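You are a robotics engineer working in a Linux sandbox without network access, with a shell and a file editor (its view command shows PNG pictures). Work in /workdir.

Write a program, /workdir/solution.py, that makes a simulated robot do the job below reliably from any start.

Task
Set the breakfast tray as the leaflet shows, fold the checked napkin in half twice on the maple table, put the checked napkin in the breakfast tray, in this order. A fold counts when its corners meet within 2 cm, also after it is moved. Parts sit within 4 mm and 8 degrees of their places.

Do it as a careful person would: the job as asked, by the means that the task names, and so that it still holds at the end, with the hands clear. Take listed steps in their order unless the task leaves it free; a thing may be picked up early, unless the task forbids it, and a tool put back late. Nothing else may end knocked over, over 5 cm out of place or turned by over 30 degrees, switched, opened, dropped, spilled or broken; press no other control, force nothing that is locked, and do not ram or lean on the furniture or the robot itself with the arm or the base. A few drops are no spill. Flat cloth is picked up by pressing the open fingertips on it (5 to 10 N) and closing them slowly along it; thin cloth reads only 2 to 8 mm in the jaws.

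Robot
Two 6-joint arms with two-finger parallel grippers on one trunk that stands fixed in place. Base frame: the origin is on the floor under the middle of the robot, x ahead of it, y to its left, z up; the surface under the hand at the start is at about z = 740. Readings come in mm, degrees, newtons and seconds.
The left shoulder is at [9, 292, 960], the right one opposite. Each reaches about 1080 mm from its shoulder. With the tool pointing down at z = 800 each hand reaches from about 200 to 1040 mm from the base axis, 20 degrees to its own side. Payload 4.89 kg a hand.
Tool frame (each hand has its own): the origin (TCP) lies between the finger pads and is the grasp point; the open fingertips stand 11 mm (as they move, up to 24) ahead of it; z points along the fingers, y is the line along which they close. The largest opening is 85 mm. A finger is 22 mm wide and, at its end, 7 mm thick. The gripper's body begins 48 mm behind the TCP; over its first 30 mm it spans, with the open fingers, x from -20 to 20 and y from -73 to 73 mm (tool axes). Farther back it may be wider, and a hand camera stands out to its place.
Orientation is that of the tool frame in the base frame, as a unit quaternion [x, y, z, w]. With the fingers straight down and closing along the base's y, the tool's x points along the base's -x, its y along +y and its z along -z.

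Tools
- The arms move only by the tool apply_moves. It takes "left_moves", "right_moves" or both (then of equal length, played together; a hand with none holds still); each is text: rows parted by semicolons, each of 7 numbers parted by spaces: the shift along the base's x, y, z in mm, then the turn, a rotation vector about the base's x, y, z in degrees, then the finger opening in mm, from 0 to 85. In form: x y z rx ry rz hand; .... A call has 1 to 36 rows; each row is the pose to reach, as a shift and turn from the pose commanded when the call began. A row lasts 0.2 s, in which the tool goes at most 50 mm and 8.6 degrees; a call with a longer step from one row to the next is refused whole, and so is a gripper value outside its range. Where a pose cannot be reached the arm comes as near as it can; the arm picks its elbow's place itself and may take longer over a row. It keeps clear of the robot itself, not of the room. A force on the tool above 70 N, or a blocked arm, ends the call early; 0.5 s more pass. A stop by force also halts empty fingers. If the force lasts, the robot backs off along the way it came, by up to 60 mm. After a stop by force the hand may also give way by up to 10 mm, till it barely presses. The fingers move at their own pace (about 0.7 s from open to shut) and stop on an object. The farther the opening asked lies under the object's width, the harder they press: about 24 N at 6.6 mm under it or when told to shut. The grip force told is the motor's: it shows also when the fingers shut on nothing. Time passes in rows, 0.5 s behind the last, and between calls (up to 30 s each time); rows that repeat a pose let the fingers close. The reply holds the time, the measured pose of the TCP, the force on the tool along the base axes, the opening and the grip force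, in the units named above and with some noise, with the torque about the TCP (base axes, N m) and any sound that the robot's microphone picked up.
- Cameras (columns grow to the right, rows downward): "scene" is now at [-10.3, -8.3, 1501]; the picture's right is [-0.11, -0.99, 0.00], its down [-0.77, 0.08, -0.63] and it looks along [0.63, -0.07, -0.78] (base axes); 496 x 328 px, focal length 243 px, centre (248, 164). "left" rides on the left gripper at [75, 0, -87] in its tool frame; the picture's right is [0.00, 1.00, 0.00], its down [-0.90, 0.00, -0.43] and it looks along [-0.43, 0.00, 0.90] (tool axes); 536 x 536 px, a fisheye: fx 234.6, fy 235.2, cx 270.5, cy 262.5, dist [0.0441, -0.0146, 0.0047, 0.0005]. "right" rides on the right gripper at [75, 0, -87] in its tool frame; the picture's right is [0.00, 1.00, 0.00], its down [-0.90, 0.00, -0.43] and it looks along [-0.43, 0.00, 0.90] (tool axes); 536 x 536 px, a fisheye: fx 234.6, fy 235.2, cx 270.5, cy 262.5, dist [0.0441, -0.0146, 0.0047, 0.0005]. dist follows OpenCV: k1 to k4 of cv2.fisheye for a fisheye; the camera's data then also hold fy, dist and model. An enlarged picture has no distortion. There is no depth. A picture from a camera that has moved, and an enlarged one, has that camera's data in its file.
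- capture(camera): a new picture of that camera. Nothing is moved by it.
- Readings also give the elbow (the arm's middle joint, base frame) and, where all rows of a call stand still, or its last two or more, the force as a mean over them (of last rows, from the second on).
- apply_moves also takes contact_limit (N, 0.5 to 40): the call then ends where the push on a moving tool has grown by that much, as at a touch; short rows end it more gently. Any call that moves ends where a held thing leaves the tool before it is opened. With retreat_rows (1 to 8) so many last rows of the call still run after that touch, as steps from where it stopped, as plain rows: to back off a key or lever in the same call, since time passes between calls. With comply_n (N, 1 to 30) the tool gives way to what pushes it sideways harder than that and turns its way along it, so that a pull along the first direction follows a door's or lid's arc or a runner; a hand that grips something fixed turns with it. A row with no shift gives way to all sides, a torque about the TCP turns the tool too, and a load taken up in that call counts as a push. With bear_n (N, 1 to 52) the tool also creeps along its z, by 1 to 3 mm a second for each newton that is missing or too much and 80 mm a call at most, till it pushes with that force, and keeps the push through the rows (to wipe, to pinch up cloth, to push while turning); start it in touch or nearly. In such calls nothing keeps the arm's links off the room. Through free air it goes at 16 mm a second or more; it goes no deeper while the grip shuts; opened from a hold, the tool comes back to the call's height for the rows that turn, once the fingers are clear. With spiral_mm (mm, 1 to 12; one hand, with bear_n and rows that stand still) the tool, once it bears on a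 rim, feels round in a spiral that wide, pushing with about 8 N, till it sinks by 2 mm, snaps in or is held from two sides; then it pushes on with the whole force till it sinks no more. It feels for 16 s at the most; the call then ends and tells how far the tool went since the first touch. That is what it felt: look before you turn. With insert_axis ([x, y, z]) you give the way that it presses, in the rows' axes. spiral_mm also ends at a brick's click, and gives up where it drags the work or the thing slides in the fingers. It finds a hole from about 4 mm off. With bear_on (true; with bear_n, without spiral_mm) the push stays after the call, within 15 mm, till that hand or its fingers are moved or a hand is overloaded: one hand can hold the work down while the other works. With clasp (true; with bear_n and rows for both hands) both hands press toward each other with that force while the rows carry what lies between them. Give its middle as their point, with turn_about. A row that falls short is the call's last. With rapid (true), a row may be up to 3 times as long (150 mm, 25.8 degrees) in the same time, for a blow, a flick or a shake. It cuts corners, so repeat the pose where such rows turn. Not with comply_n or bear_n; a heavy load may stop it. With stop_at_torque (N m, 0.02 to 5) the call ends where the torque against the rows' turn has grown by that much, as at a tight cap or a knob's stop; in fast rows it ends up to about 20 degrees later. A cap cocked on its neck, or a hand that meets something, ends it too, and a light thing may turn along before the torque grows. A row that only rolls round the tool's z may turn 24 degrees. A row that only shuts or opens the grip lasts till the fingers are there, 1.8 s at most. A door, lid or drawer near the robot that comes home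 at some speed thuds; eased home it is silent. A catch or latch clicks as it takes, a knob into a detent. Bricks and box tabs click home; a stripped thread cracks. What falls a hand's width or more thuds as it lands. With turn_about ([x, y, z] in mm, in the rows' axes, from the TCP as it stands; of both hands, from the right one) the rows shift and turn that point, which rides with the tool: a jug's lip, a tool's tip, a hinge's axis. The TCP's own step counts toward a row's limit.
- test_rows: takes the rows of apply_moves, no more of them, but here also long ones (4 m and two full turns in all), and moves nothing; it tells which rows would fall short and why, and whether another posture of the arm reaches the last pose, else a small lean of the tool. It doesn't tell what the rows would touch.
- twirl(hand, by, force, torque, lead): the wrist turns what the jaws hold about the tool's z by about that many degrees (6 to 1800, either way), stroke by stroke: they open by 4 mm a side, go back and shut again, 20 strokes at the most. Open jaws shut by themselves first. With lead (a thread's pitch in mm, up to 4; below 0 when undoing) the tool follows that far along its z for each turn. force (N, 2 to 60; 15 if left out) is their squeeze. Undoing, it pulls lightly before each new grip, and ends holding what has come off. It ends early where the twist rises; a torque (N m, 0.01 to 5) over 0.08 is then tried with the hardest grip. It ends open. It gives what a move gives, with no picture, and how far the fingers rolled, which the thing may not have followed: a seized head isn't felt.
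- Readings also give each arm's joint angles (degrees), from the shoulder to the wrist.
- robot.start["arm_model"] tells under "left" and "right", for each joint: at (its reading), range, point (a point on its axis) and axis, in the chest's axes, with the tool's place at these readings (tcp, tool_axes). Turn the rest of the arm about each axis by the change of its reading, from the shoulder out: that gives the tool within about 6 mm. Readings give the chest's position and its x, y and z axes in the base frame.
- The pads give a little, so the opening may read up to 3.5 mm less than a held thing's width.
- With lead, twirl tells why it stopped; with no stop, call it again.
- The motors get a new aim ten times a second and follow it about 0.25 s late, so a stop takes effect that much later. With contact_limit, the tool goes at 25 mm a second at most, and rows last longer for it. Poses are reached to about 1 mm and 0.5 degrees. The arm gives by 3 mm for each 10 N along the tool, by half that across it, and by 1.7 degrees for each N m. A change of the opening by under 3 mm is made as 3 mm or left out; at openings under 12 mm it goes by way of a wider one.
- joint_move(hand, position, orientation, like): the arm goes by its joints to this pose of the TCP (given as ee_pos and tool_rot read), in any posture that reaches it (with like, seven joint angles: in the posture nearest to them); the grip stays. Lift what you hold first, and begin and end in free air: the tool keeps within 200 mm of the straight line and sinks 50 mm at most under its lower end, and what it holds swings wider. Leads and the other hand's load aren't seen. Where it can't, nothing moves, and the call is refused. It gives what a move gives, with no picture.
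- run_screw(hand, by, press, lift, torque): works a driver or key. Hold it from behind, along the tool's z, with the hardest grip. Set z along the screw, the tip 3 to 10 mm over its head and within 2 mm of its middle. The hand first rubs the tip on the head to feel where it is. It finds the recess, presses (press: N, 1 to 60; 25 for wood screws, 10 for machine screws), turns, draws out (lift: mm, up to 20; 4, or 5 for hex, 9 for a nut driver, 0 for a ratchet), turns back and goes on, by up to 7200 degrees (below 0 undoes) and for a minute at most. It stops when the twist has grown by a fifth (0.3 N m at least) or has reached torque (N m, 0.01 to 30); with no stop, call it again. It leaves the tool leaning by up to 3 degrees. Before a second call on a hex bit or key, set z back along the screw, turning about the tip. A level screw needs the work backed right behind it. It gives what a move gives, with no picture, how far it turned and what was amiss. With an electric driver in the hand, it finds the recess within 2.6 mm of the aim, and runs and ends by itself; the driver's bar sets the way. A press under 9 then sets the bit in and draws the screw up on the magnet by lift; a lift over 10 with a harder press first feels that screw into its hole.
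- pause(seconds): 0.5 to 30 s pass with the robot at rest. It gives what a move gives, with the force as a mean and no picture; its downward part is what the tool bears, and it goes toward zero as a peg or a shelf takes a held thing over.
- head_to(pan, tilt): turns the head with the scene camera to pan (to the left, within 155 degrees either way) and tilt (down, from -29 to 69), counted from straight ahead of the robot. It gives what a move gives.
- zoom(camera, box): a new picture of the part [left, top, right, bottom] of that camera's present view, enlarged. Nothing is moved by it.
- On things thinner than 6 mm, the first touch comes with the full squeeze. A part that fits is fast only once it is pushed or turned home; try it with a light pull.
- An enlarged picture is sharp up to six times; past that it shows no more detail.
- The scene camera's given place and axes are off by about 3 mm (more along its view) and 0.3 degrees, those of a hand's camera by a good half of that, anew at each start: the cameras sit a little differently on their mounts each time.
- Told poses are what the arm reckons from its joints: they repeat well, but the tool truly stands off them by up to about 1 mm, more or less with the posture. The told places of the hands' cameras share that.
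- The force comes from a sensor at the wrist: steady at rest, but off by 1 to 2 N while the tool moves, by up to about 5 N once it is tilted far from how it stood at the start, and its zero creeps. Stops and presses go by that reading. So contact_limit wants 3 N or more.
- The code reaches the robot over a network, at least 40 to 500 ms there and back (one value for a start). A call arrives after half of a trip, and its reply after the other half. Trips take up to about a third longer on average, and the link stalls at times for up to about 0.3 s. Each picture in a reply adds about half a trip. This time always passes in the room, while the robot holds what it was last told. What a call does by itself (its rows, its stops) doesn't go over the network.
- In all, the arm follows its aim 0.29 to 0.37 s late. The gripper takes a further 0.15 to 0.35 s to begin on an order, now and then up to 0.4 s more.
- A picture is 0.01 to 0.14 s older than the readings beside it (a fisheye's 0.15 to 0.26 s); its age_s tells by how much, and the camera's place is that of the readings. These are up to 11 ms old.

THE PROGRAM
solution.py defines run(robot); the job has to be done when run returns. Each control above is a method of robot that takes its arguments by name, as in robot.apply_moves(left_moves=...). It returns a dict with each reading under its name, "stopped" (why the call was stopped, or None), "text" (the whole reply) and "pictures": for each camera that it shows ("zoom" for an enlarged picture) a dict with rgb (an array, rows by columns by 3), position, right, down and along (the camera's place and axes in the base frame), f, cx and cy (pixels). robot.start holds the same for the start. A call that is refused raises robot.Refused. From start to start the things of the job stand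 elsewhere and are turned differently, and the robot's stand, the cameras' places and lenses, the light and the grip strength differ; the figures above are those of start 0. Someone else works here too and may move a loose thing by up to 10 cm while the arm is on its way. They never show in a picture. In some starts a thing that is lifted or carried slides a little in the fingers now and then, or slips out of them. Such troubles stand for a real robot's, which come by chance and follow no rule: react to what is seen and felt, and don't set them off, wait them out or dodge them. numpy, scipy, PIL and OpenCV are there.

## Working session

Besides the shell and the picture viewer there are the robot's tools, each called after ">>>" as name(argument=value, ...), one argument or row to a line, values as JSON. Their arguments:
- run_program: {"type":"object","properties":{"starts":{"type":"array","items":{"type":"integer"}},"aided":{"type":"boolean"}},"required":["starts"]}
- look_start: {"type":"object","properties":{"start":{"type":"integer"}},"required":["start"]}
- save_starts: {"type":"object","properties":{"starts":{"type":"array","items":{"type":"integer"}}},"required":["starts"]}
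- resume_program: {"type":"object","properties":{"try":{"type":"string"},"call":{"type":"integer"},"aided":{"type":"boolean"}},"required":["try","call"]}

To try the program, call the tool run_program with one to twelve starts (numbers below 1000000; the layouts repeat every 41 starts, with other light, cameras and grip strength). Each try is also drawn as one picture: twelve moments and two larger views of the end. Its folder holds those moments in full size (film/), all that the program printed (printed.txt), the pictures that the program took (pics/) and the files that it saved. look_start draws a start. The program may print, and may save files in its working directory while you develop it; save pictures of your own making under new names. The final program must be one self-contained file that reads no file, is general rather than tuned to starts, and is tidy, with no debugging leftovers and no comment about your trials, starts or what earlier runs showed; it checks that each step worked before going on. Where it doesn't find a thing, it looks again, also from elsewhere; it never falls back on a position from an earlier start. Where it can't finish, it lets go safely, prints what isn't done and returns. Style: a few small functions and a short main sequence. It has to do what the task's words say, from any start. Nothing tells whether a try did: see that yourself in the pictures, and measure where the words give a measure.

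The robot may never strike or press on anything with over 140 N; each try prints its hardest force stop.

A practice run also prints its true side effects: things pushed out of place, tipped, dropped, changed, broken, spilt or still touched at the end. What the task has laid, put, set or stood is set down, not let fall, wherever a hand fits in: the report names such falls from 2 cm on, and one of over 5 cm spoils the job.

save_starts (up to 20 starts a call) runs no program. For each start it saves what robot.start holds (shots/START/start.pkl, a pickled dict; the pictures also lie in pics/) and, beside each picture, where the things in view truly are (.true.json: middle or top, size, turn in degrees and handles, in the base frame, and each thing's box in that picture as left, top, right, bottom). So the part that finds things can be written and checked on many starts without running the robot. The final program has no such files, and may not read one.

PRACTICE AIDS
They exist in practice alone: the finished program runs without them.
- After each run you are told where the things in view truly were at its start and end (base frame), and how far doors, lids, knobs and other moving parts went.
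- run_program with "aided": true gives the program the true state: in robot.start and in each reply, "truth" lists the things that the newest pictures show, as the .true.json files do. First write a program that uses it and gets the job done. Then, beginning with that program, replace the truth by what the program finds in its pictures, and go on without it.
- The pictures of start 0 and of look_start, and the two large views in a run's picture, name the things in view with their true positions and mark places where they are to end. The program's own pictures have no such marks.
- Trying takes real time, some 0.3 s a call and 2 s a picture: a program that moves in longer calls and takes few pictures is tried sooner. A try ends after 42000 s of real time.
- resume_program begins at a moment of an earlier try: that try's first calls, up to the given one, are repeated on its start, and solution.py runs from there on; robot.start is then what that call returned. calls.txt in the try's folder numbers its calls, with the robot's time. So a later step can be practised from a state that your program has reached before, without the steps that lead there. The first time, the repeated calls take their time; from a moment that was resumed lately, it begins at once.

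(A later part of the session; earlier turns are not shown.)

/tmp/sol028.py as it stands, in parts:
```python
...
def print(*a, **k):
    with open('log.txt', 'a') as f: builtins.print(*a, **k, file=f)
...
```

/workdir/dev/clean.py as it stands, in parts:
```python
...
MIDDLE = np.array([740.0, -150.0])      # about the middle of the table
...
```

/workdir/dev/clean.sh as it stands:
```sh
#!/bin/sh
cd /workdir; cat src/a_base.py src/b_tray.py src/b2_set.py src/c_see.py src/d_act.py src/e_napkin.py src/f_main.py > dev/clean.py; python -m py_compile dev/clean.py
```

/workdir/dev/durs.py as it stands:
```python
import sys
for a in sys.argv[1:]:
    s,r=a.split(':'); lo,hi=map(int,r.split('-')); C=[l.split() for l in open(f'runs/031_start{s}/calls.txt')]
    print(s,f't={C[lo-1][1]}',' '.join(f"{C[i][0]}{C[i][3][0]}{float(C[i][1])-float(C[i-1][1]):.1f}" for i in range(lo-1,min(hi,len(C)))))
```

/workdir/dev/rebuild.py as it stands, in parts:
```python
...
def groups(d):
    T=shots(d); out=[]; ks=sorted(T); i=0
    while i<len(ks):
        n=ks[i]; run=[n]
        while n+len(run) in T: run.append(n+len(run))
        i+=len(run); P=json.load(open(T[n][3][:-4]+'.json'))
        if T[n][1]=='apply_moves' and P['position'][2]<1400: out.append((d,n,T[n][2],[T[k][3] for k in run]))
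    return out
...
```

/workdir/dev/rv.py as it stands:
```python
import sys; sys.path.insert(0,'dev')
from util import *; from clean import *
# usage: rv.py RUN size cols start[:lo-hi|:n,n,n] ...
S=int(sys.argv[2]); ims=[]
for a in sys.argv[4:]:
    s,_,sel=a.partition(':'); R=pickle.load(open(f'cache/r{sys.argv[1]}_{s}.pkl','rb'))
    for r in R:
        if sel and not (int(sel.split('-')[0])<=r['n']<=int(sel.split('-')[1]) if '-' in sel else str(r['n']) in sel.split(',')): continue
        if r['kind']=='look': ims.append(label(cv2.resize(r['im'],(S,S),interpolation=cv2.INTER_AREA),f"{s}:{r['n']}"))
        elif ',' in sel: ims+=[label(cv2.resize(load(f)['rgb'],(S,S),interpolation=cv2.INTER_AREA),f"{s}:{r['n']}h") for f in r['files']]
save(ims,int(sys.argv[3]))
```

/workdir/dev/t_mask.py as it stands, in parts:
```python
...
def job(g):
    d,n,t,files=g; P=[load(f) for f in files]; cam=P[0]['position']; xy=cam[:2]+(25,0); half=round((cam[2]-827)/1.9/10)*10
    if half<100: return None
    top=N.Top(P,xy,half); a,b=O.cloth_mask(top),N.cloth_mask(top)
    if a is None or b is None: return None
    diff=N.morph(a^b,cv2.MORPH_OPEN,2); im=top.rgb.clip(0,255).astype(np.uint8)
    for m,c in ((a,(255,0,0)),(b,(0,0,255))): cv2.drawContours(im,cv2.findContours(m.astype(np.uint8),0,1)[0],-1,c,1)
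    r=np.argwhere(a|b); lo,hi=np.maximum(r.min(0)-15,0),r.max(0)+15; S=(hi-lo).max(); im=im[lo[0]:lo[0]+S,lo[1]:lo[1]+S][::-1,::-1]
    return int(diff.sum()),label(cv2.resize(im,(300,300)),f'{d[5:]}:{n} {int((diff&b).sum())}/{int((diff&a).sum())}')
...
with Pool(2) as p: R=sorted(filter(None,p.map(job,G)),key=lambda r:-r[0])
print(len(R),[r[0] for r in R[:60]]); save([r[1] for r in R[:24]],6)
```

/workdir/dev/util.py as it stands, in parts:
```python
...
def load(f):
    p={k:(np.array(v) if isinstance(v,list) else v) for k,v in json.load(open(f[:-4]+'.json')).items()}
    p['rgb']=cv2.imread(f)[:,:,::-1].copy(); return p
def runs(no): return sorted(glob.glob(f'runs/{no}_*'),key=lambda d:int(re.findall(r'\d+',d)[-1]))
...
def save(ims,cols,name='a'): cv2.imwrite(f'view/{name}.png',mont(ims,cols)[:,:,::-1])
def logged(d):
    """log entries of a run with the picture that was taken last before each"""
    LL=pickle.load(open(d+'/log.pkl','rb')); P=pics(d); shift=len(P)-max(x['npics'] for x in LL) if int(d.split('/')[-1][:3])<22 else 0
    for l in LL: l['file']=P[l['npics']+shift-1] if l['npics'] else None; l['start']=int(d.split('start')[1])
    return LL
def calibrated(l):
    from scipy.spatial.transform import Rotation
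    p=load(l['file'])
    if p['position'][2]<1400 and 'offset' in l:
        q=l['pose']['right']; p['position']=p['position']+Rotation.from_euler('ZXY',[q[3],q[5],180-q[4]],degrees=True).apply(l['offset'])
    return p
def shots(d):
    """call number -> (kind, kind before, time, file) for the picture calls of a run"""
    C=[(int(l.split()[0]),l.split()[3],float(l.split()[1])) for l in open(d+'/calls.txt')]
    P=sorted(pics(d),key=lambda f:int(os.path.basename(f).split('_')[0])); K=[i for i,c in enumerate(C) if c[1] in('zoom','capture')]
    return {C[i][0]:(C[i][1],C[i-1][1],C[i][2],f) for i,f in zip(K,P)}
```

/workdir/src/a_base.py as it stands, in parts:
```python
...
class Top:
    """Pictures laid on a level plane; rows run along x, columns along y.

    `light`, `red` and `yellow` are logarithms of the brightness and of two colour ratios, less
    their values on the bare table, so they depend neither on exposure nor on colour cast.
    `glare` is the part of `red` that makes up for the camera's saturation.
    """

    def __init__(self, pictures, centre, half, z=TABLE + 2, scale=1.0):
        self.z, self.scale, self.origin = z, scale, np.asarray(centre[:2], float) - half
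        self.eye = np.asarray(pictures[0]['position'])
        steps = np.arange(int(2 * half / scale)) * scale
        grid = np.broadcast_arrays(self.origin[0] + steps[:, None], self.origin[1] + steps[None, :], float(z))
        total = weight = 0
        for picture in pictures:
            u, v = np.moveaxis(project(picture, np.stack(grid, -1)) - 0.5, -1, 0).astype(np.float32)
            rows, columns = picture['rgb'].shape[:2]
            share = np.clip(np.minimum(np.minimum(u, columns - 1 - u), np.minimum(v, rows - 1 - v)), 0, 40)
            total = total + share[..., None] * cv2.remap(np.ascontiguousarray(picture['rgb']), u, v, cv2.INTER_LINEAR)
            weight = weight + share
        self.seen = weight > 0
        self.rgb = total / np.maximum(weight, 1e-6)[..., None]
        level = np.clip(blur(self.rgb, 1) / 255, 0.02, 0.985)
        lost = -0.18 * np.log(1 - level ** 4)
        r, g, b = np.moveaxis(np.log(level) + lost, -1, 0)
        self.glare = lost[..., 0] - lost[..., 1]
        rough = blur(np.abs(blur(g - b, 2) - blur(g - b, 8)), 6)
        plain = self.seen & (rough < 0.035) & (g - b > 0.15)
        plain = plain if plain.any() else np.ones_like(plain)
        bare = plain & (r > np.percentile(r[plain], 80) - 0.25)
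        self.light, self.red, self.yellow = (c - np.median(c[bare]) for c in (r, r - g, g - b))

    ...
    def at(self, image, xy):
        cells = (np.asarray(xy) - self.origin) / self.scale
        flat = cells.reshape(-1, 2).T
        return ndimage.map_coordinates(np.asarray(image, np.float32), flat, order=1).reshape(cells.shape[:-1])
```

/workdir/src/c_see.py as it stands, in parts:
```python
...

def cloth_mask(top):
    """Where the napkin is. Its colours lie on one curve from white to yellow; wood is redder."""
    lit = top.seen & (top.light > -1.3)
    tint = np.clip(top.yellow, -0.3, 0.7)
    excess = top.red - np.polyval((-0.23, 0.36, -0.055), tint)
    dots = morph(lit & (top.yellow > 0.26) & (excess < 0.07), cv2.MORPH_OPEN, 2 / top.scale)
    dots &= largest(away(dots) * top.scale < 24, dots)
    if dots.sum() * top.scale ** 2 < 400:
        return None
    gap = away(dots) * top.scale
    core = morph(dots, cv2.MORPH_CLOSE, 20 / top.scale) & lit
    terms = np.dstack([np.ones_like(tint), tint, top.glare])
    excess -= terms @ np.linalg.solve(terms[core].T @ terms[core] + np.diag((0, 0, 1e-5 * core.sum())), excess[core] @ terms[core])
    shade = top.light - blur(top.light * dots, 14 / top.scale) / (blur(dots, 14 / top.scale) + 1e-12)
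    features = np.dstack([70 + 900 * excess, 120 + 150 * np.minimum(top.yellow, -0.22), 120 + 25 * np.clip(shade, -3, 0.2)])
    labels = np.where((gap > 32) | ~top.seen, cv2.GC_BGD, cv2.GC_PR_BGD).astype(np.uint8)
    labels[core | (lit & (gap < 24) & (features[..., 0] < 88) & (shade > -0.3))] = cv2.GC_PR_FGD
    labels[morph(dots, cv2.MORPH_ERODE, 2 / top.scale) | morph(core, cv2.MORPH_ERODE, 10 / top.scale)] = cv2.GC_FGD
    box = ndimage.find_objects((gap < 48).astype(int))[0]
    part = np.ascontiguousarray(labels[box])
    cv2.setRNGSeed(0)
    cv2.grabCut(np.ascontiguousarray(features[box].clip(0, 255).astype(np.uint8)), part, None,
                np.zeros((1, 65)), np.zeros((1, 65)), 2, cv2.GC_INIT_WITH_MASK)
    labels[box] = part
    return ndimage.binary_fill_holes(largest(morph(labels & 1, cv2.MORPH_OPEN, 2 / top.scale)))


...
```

View /workdir/view/a.png

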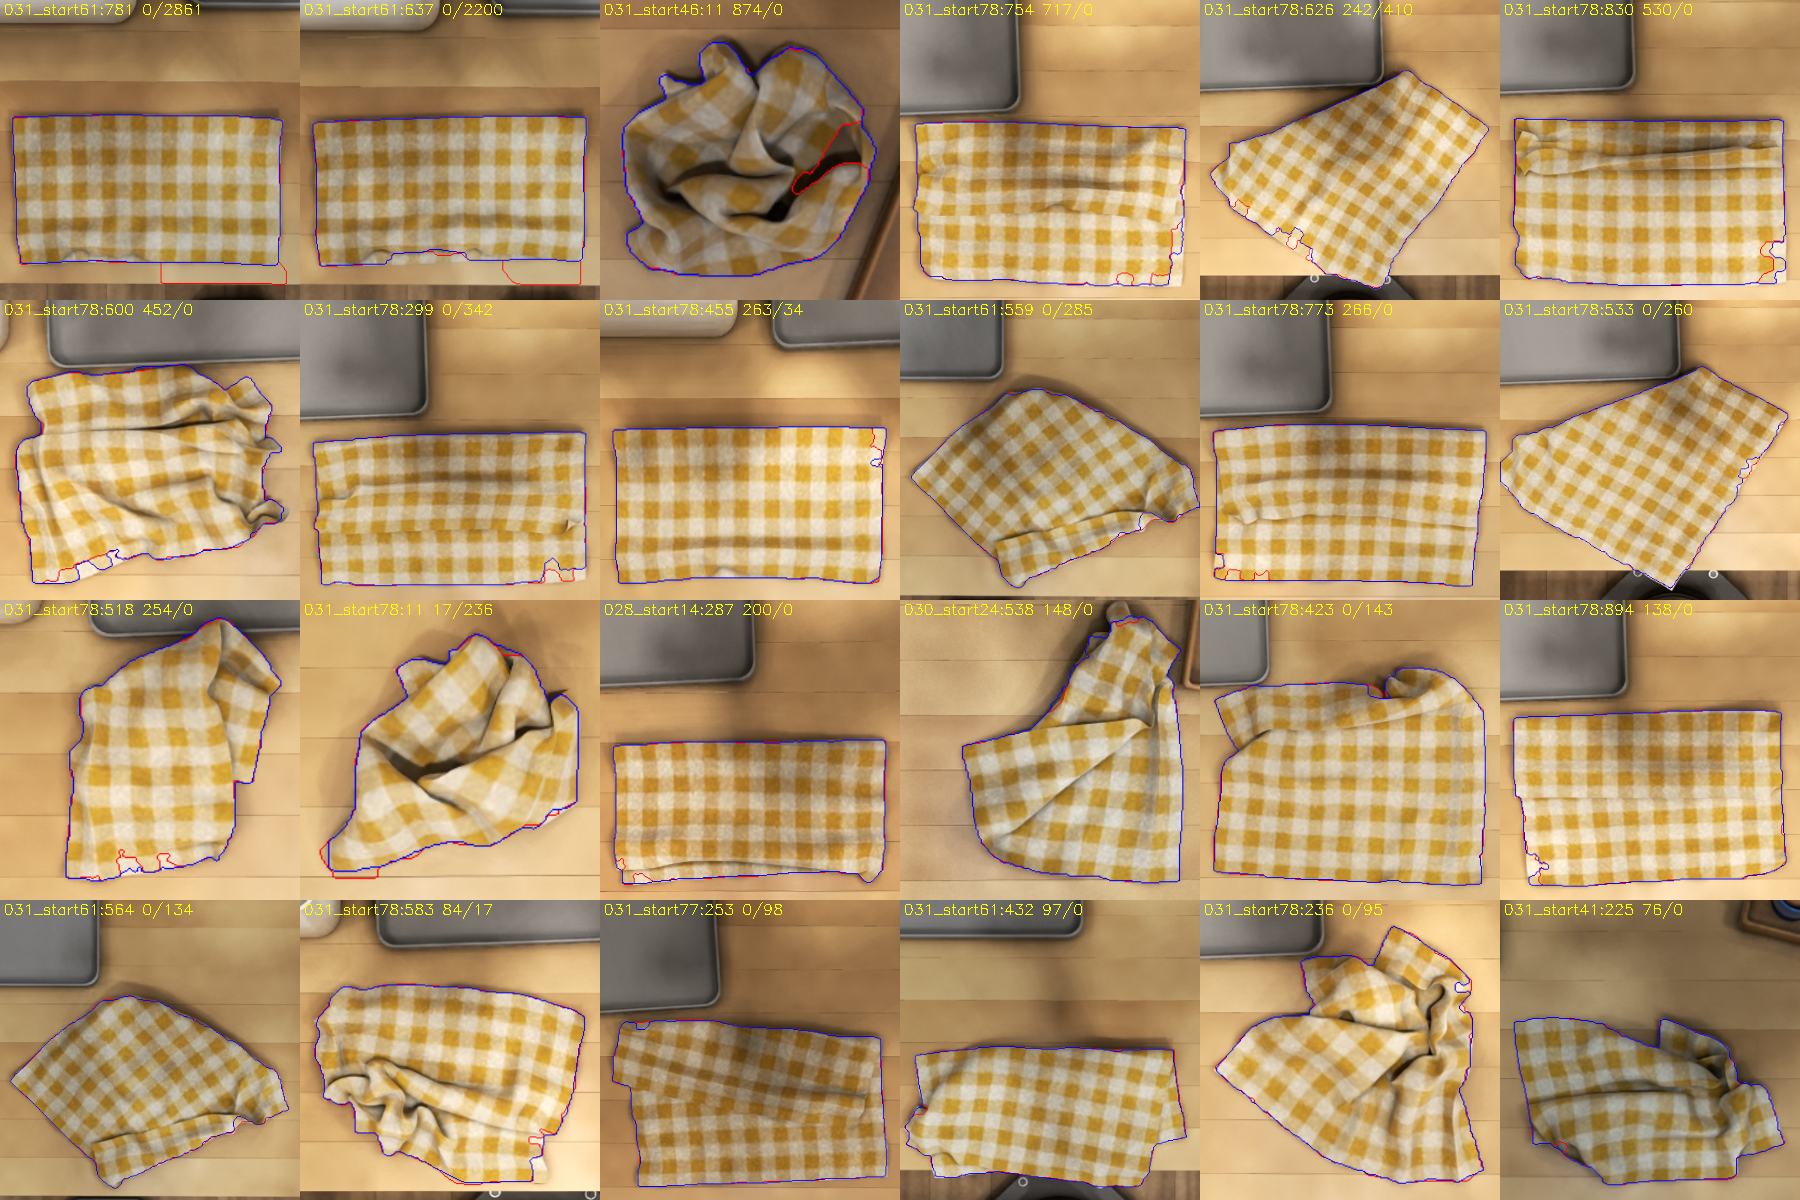

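```bash
cd /workdir && cat > /tmp/t2.py <<'EOF'
import sys; sys.path.insert(0,'dev'); from util import *; from clean import *; import clean as S; from rebuild import groups
import inspect
src=inspect.getsource(S.cloth_mask).replace('def cloth_mask','def cm').replace("    labels = np.where((gap","    DBG.update(locals())\n    labels = np.where((gap"); S.DBG={}; exec(src,S.__dict__)
f=lambda a,k:np.repeat((128+k*a).clip(0,255).astype(np.uint8)[...,None],3,2); ims=[]
for s,n in ((78,299),(78,830),(78,894),(61,637)):
    g=[g for g in groups(f'runs/031_start{s}') if g[1]==n][0]; P=[load(x) for x in g[3]]; cam=P[0]['position']; xy=cam[:2]+(25,0); half=round((cam[2]-827)/1.9/10)*10
    top=Top(P,xy,half); m=S.cm(top); D=S.DBG; im=top.rgb.clip(0,255).astype(np.uint8); cv2.drawContours(im,cv2.findContours(m.astype(np.uint8),0,1)[0],-1,(0,0,255),1)
    t,c=D['terms'],D['core']; e0=top.red-np.polyval((-0.23,0.36,-0.055),D['tint']); print(s,n,np.linalg.solve(t[c].T@t[c]+np.diag((0,0,1e-5*c.sum())),e0[c]@t[c]).round(3),top.glare[c].std().round(4))
    r=np.argwhere(m); lo=np.maximum(r.min(0)-30,0)
    ims+=[x[lo[0]:lo[0]+220,lo[1]:lo[1]+360][::-1,::-1].copy() for x in (im,f(D['excess'],2000),f(top.yellow+0.2,1000),f(top.glare-0.06,2000))]
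save(ims,4)
EOF
python /tmp/t2.py
```

```text
78 299 [ 0.013 -0.006 -0.489] 0.0156
78 830 [-0.037 -0.015  0.264] 0.03
78 894 [-0.087 -0.02   0.526] 0.0401
61 637 [ 0.006  0.01  -1.41 ] 0.0074
```

View /workdir/view/a.png

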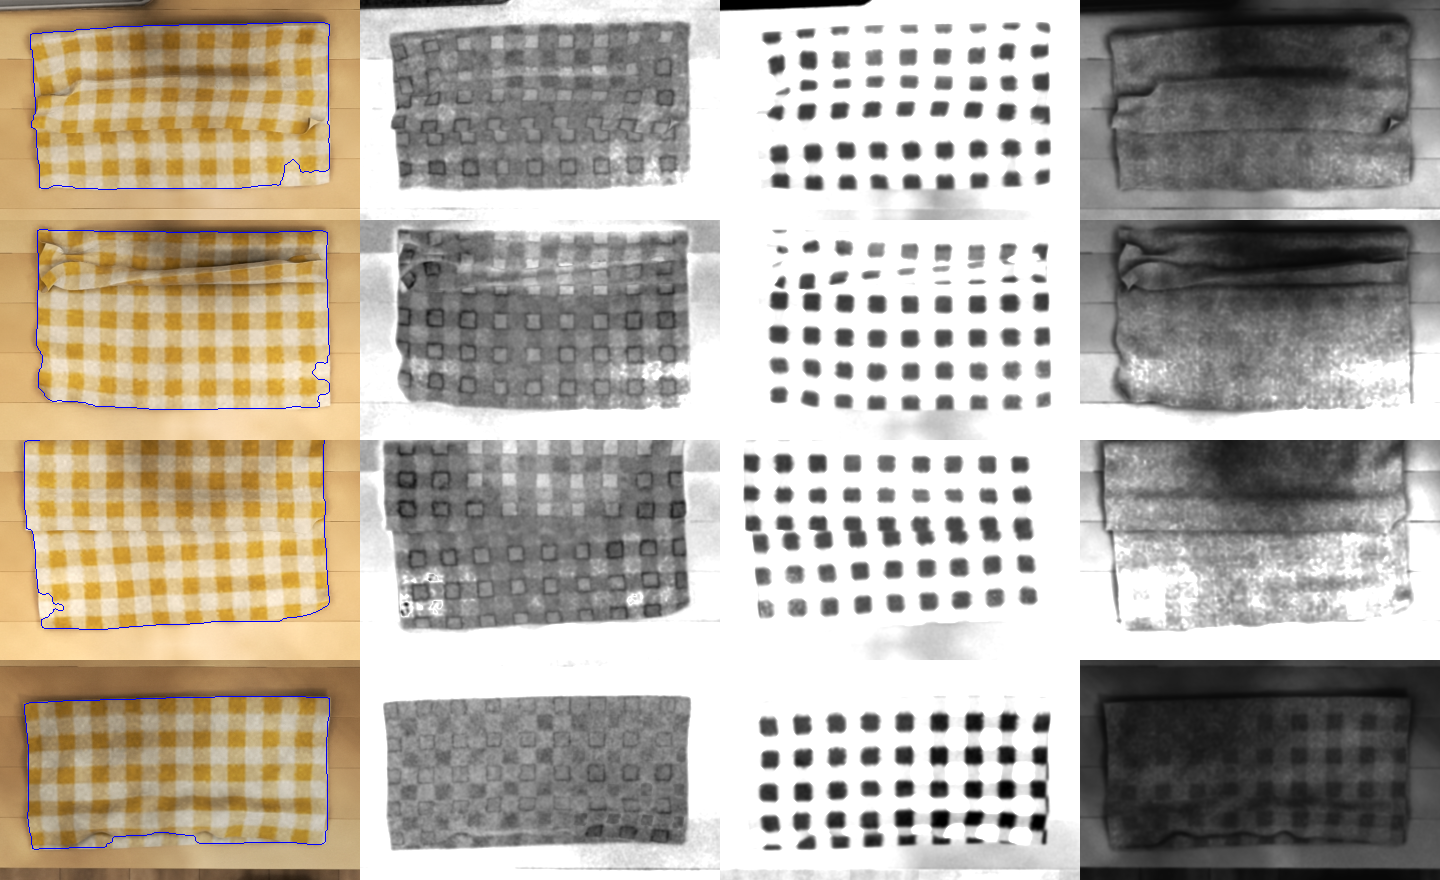

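```bash
cd /workdir && cp dev/clean.py dev/clean_old.py && python - <<'EOF'
def sub(path, old, new):
    s=open(path).read(); assert s.count(old)==1, (path, old, s.count(old)); open(path,'w').write(s.replace(old,new))
sub('src/c_see.py', """    terms = np.dstack([np.ones_like(tint), tint, top.glare])
    excess -= terms @ np.linalg.solve(terms[core].T @ terms[core] + np.diag((0, 0, 1e-5 * core.sum())), excess[core] @ terms[core])
""", """    knots = np.percentile(top.glare[core], (0, 60, 85, 94, 98, 99.7))
    terms = np.dstack([tint, *(np.interp(top.glare, knots, hat) for hat in np.eye(len(knots)))])
    excess -= terms @ np.linalg.lstsq(terms[core], excess[core], rcond=None)[0]
""")
sub('src/a_base.py', "self.glare = lost[..., 0] - lost[..., 1]", "self.glare = lost[..., 0]")
sub('src/a_base.py', "`glare` is the part of `red` that makes up for the camera's saturation.", "`glare` is how much of `light` makes up for the camera's saturation.")
EOF
sh dev/clean.sh; sed -i 's/top=N.Top(P,xy,half); a,b=O.cloth_mask(top),N.cloth_mask(top)/top=N.Top(P,xy,half); a,b=O.cloth_mask(O.Top(P,xy,half)),N.cloth_mask(top)/; s/R\[:24\]\],6/R[:18]],6/' dev/t_mask.py; time python dev/t_mask.py
```

```text
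334 [935, 719, 390, 301, 290, 268, 260, 259, 226, 226, 217, 215, 207, 192, 192, 169, 163, 160, 131, 116, 114, 109, 105, 99, 98, 94, 94, 79, 77, 76, 74, 72, 56, 47, 47, 45, 44, 42, 27, 27, 22, 22, 17, 17, 17, 0, 0, 0, 0, 0, 0, 0, 0, 0, 0, 0, 0, 0, 0, 0]
real	1m40.476s
user	3m8.616s
sys	0m4.821s
```

View /workdir/view/a.png

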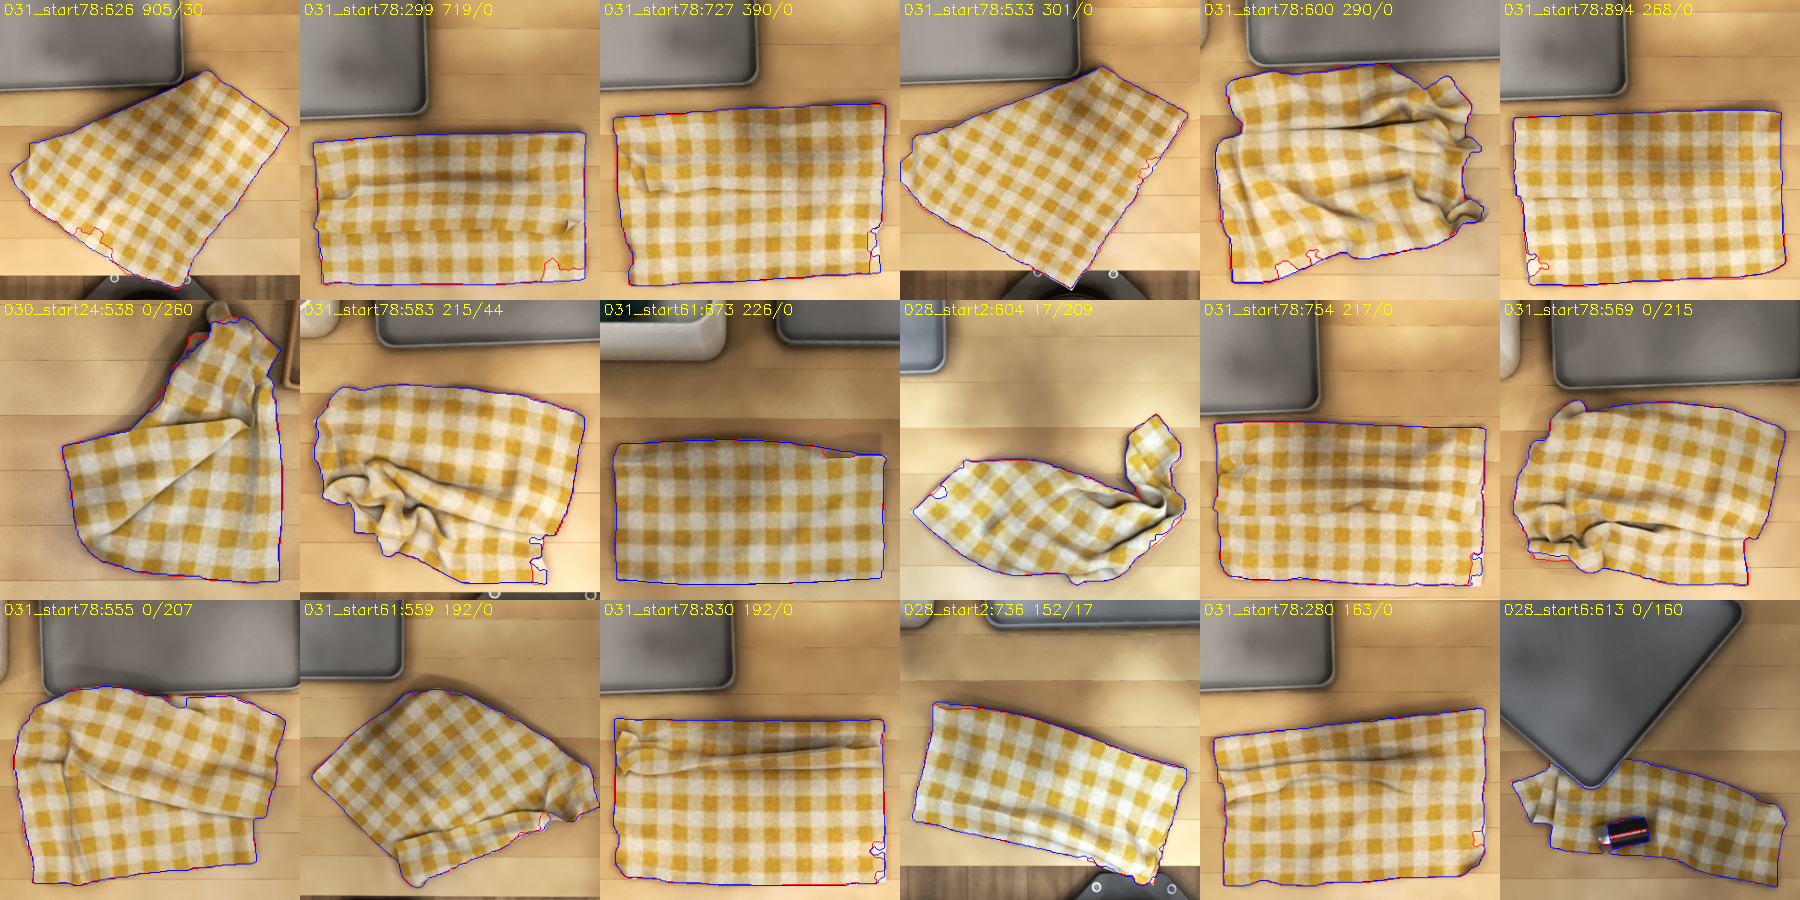

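```bash
cd /workdir; python dev/rv.py 031 230 8 61:340-860 46:215-600; python dev/durs.py 61:410-432 61:632-690 46:252-273
```

```text
61 t=581.0 410z0.0 411z0.1 412z0.1 413z0.1 414t0.4 415a3.6 416a1.3 417a1.4 418a2.9 419a1.6 420a2.5 421a1.9 422a1.8 423a2.9 424z0.1 425z0.2 426a3.1 427a2.7 428a1.3 429a2.9 430a1.3 431a1.8 432z0.1
61 t=938.6 632z0.0 633z0.1 634z0.1 635z0.1 636a1.5 637z0.0 638z0.1 639z0.1 640z0.1 641t0.4 642a4.8 643a1.3 644a1.3 645a3.5 646a1.0 647a2.8 648a1.3 649a1.1 650a1.3 651a3.0 652a1.0 653a2.9 654a1.2 655a1.1 656a1.4 657a1.5 658a2.7 659z0.1 660z0.1 661z0.1 662z0.1 663t0.5 664a3.6 665a1.2 666a1.5 667a2.8 668a1.4 669a1.3 670a1.9 671a1.2 672a2.0 673z0.0 674z0.1 675z0.1 676z0.1 677t0.6 678a3.0 679a1.3 680a1.4 681a3.5 682a1.5 683a5.9 684a4.0 685a2.7 686a1.2 687a2.9 688a1.3 689a2.8 690z0.1
46 t=418.9 252z0.2 253z0.3 254z0.2 255z0.3 256t0.6 257a3.4 258a1.4 259a1.5 260a3.0 261a1.6 262a2.5 263a2.2 264a3.0 265z0.2 266z0.3 267a3.2 268a2.5 269a1.5 270a3.0 271a1.3 272a2.0 273z0.2
```

View /workdir/view/a.png

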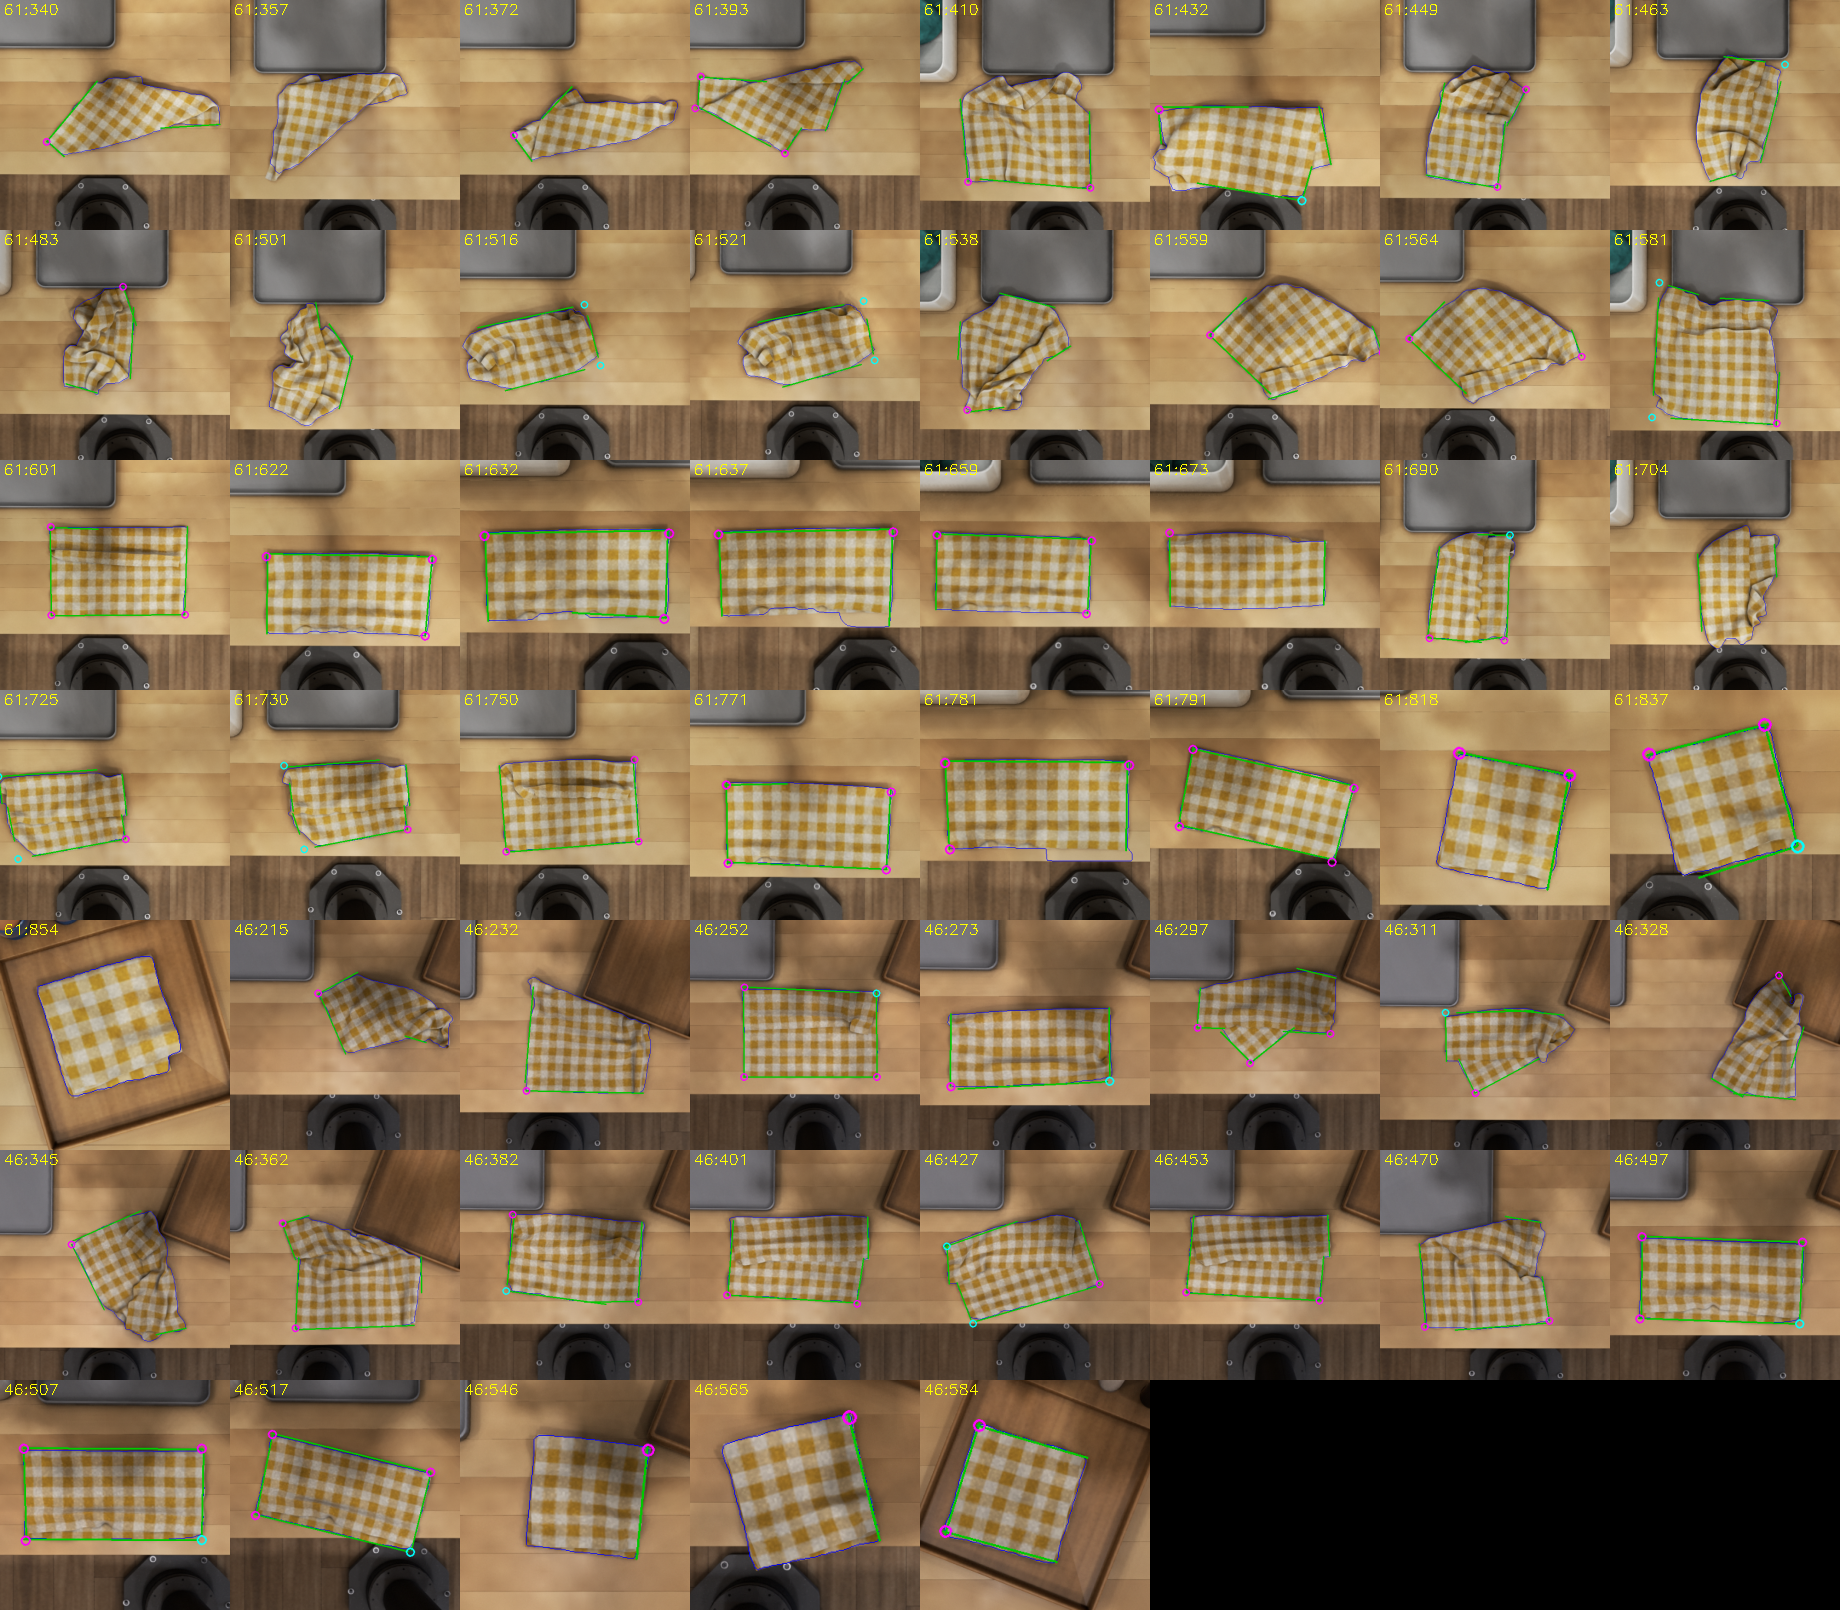

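```bash
cd /workdir && cat > /tmp/t.py <<'EOF'
import os; os.environ['OMP_NUM_THREADS']=os.environ['OPENBLAS_NUM_THREADS']='1'
import sys; sys.path.insert(0,'dev'); from util import *; import clean as S; from clean import *
def val(P,pt):
    top=Top(P,MIDDLE,700,pt[2],2.0) if len(P)>1 else Top(P,pt,80,pt[2],0.5); o=np.mgrid[-6:7:2,-6:7:2].reshape(2,-1).T
    return top,[round(float(np.median(top.at(c,np.array(pt[:2])+o))),2) for c in (top.light,top.red,top.yellow)]
for d in runs('030')[::2]:
    T=shots(d); P=[load(T[n][3]) for n in sorted(T)[1:7]]; n=int(d.split('start')[1]); t=json.load(open(f'shots/{n}/pics/000_scene.true.json'))['things']
    g=lambda nm:[x for x in t if x['name']==nm]
    out={'egg':g('boiled egg')[0]['centre'],'cup':g('egg cup')[0]['centre'],'tray':[x for x in g('breakfast tray') if 'top' in x][0]['top'],'grey':list(np.array(g('boiled egg')[0]['centre'])+(-55,-40,-27))}
    print(d[5:],{k:val(P,v)[1] for k,v in out.items()})
    l=[l for l in logged(d) if l['tag']=='glance' and l['point'][2]>790]; l=l[0]; p=calibrated(l); pt=np.array(l['point'])
    top=Top([p],pt,80,pt[2],0.5); Z=np.dstack([top.light,top.red,top.yellow])[top.seen]; _,lab,C=cv2.kmeans(Z[::7,1:].astype(np.float32),5,None,(3,20,1e-3),2,cv2.KMEANS_PP_CENTERS); print('    close',[(c.round(2).tolist(),round(float((lab==i).mean()),2)) for i,c in enumerate(C.astype(float))])
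T=shots('runs/031_start40'); P=[load(T[n][3]) for n in range(155,161)]; print(val(P,(767,-126,765))[1],val(P,(731,-564,745))[1],val(P,(767,-226,740))[1])
for n in (179,195):
    p=load(T[n][3]); print(n,[val([p],q)[1] for q in ((891,-555,805),(850,-540,745),(930,-520,740))])
EOF
python /tmp/t.py
```

```text
030_start19 {'egg': [-0.15, 0.15, -0.05], 'cup': [-1.84, -0.74, -0.93], 'tray': [-0.14, 0.06, 0.06], 'grey': [-0.47, -0.27, -0.44]}Traceback (most recent call last):
  File "/tmp/t.py", line 11, in <module>
    l=[l for l in logged(d) if l['tag']=='glance' and l['point'][2]>790]; l=l[0]; p=calibrated(l); pt=np.array(l['point'])
                                                                            ~^^^
IndexError: list index out of range
```

```bash
cd /workdir && wc -l src/*.py
```

```text
  268 src/a_base.py
  289 src/b2_set.py
  311 src/b_tray.py
  250 src/c_see.py
  429 src/d_act.py
  221 src/e_napkin.py
   36 src/f_main.py
 1804 total
```

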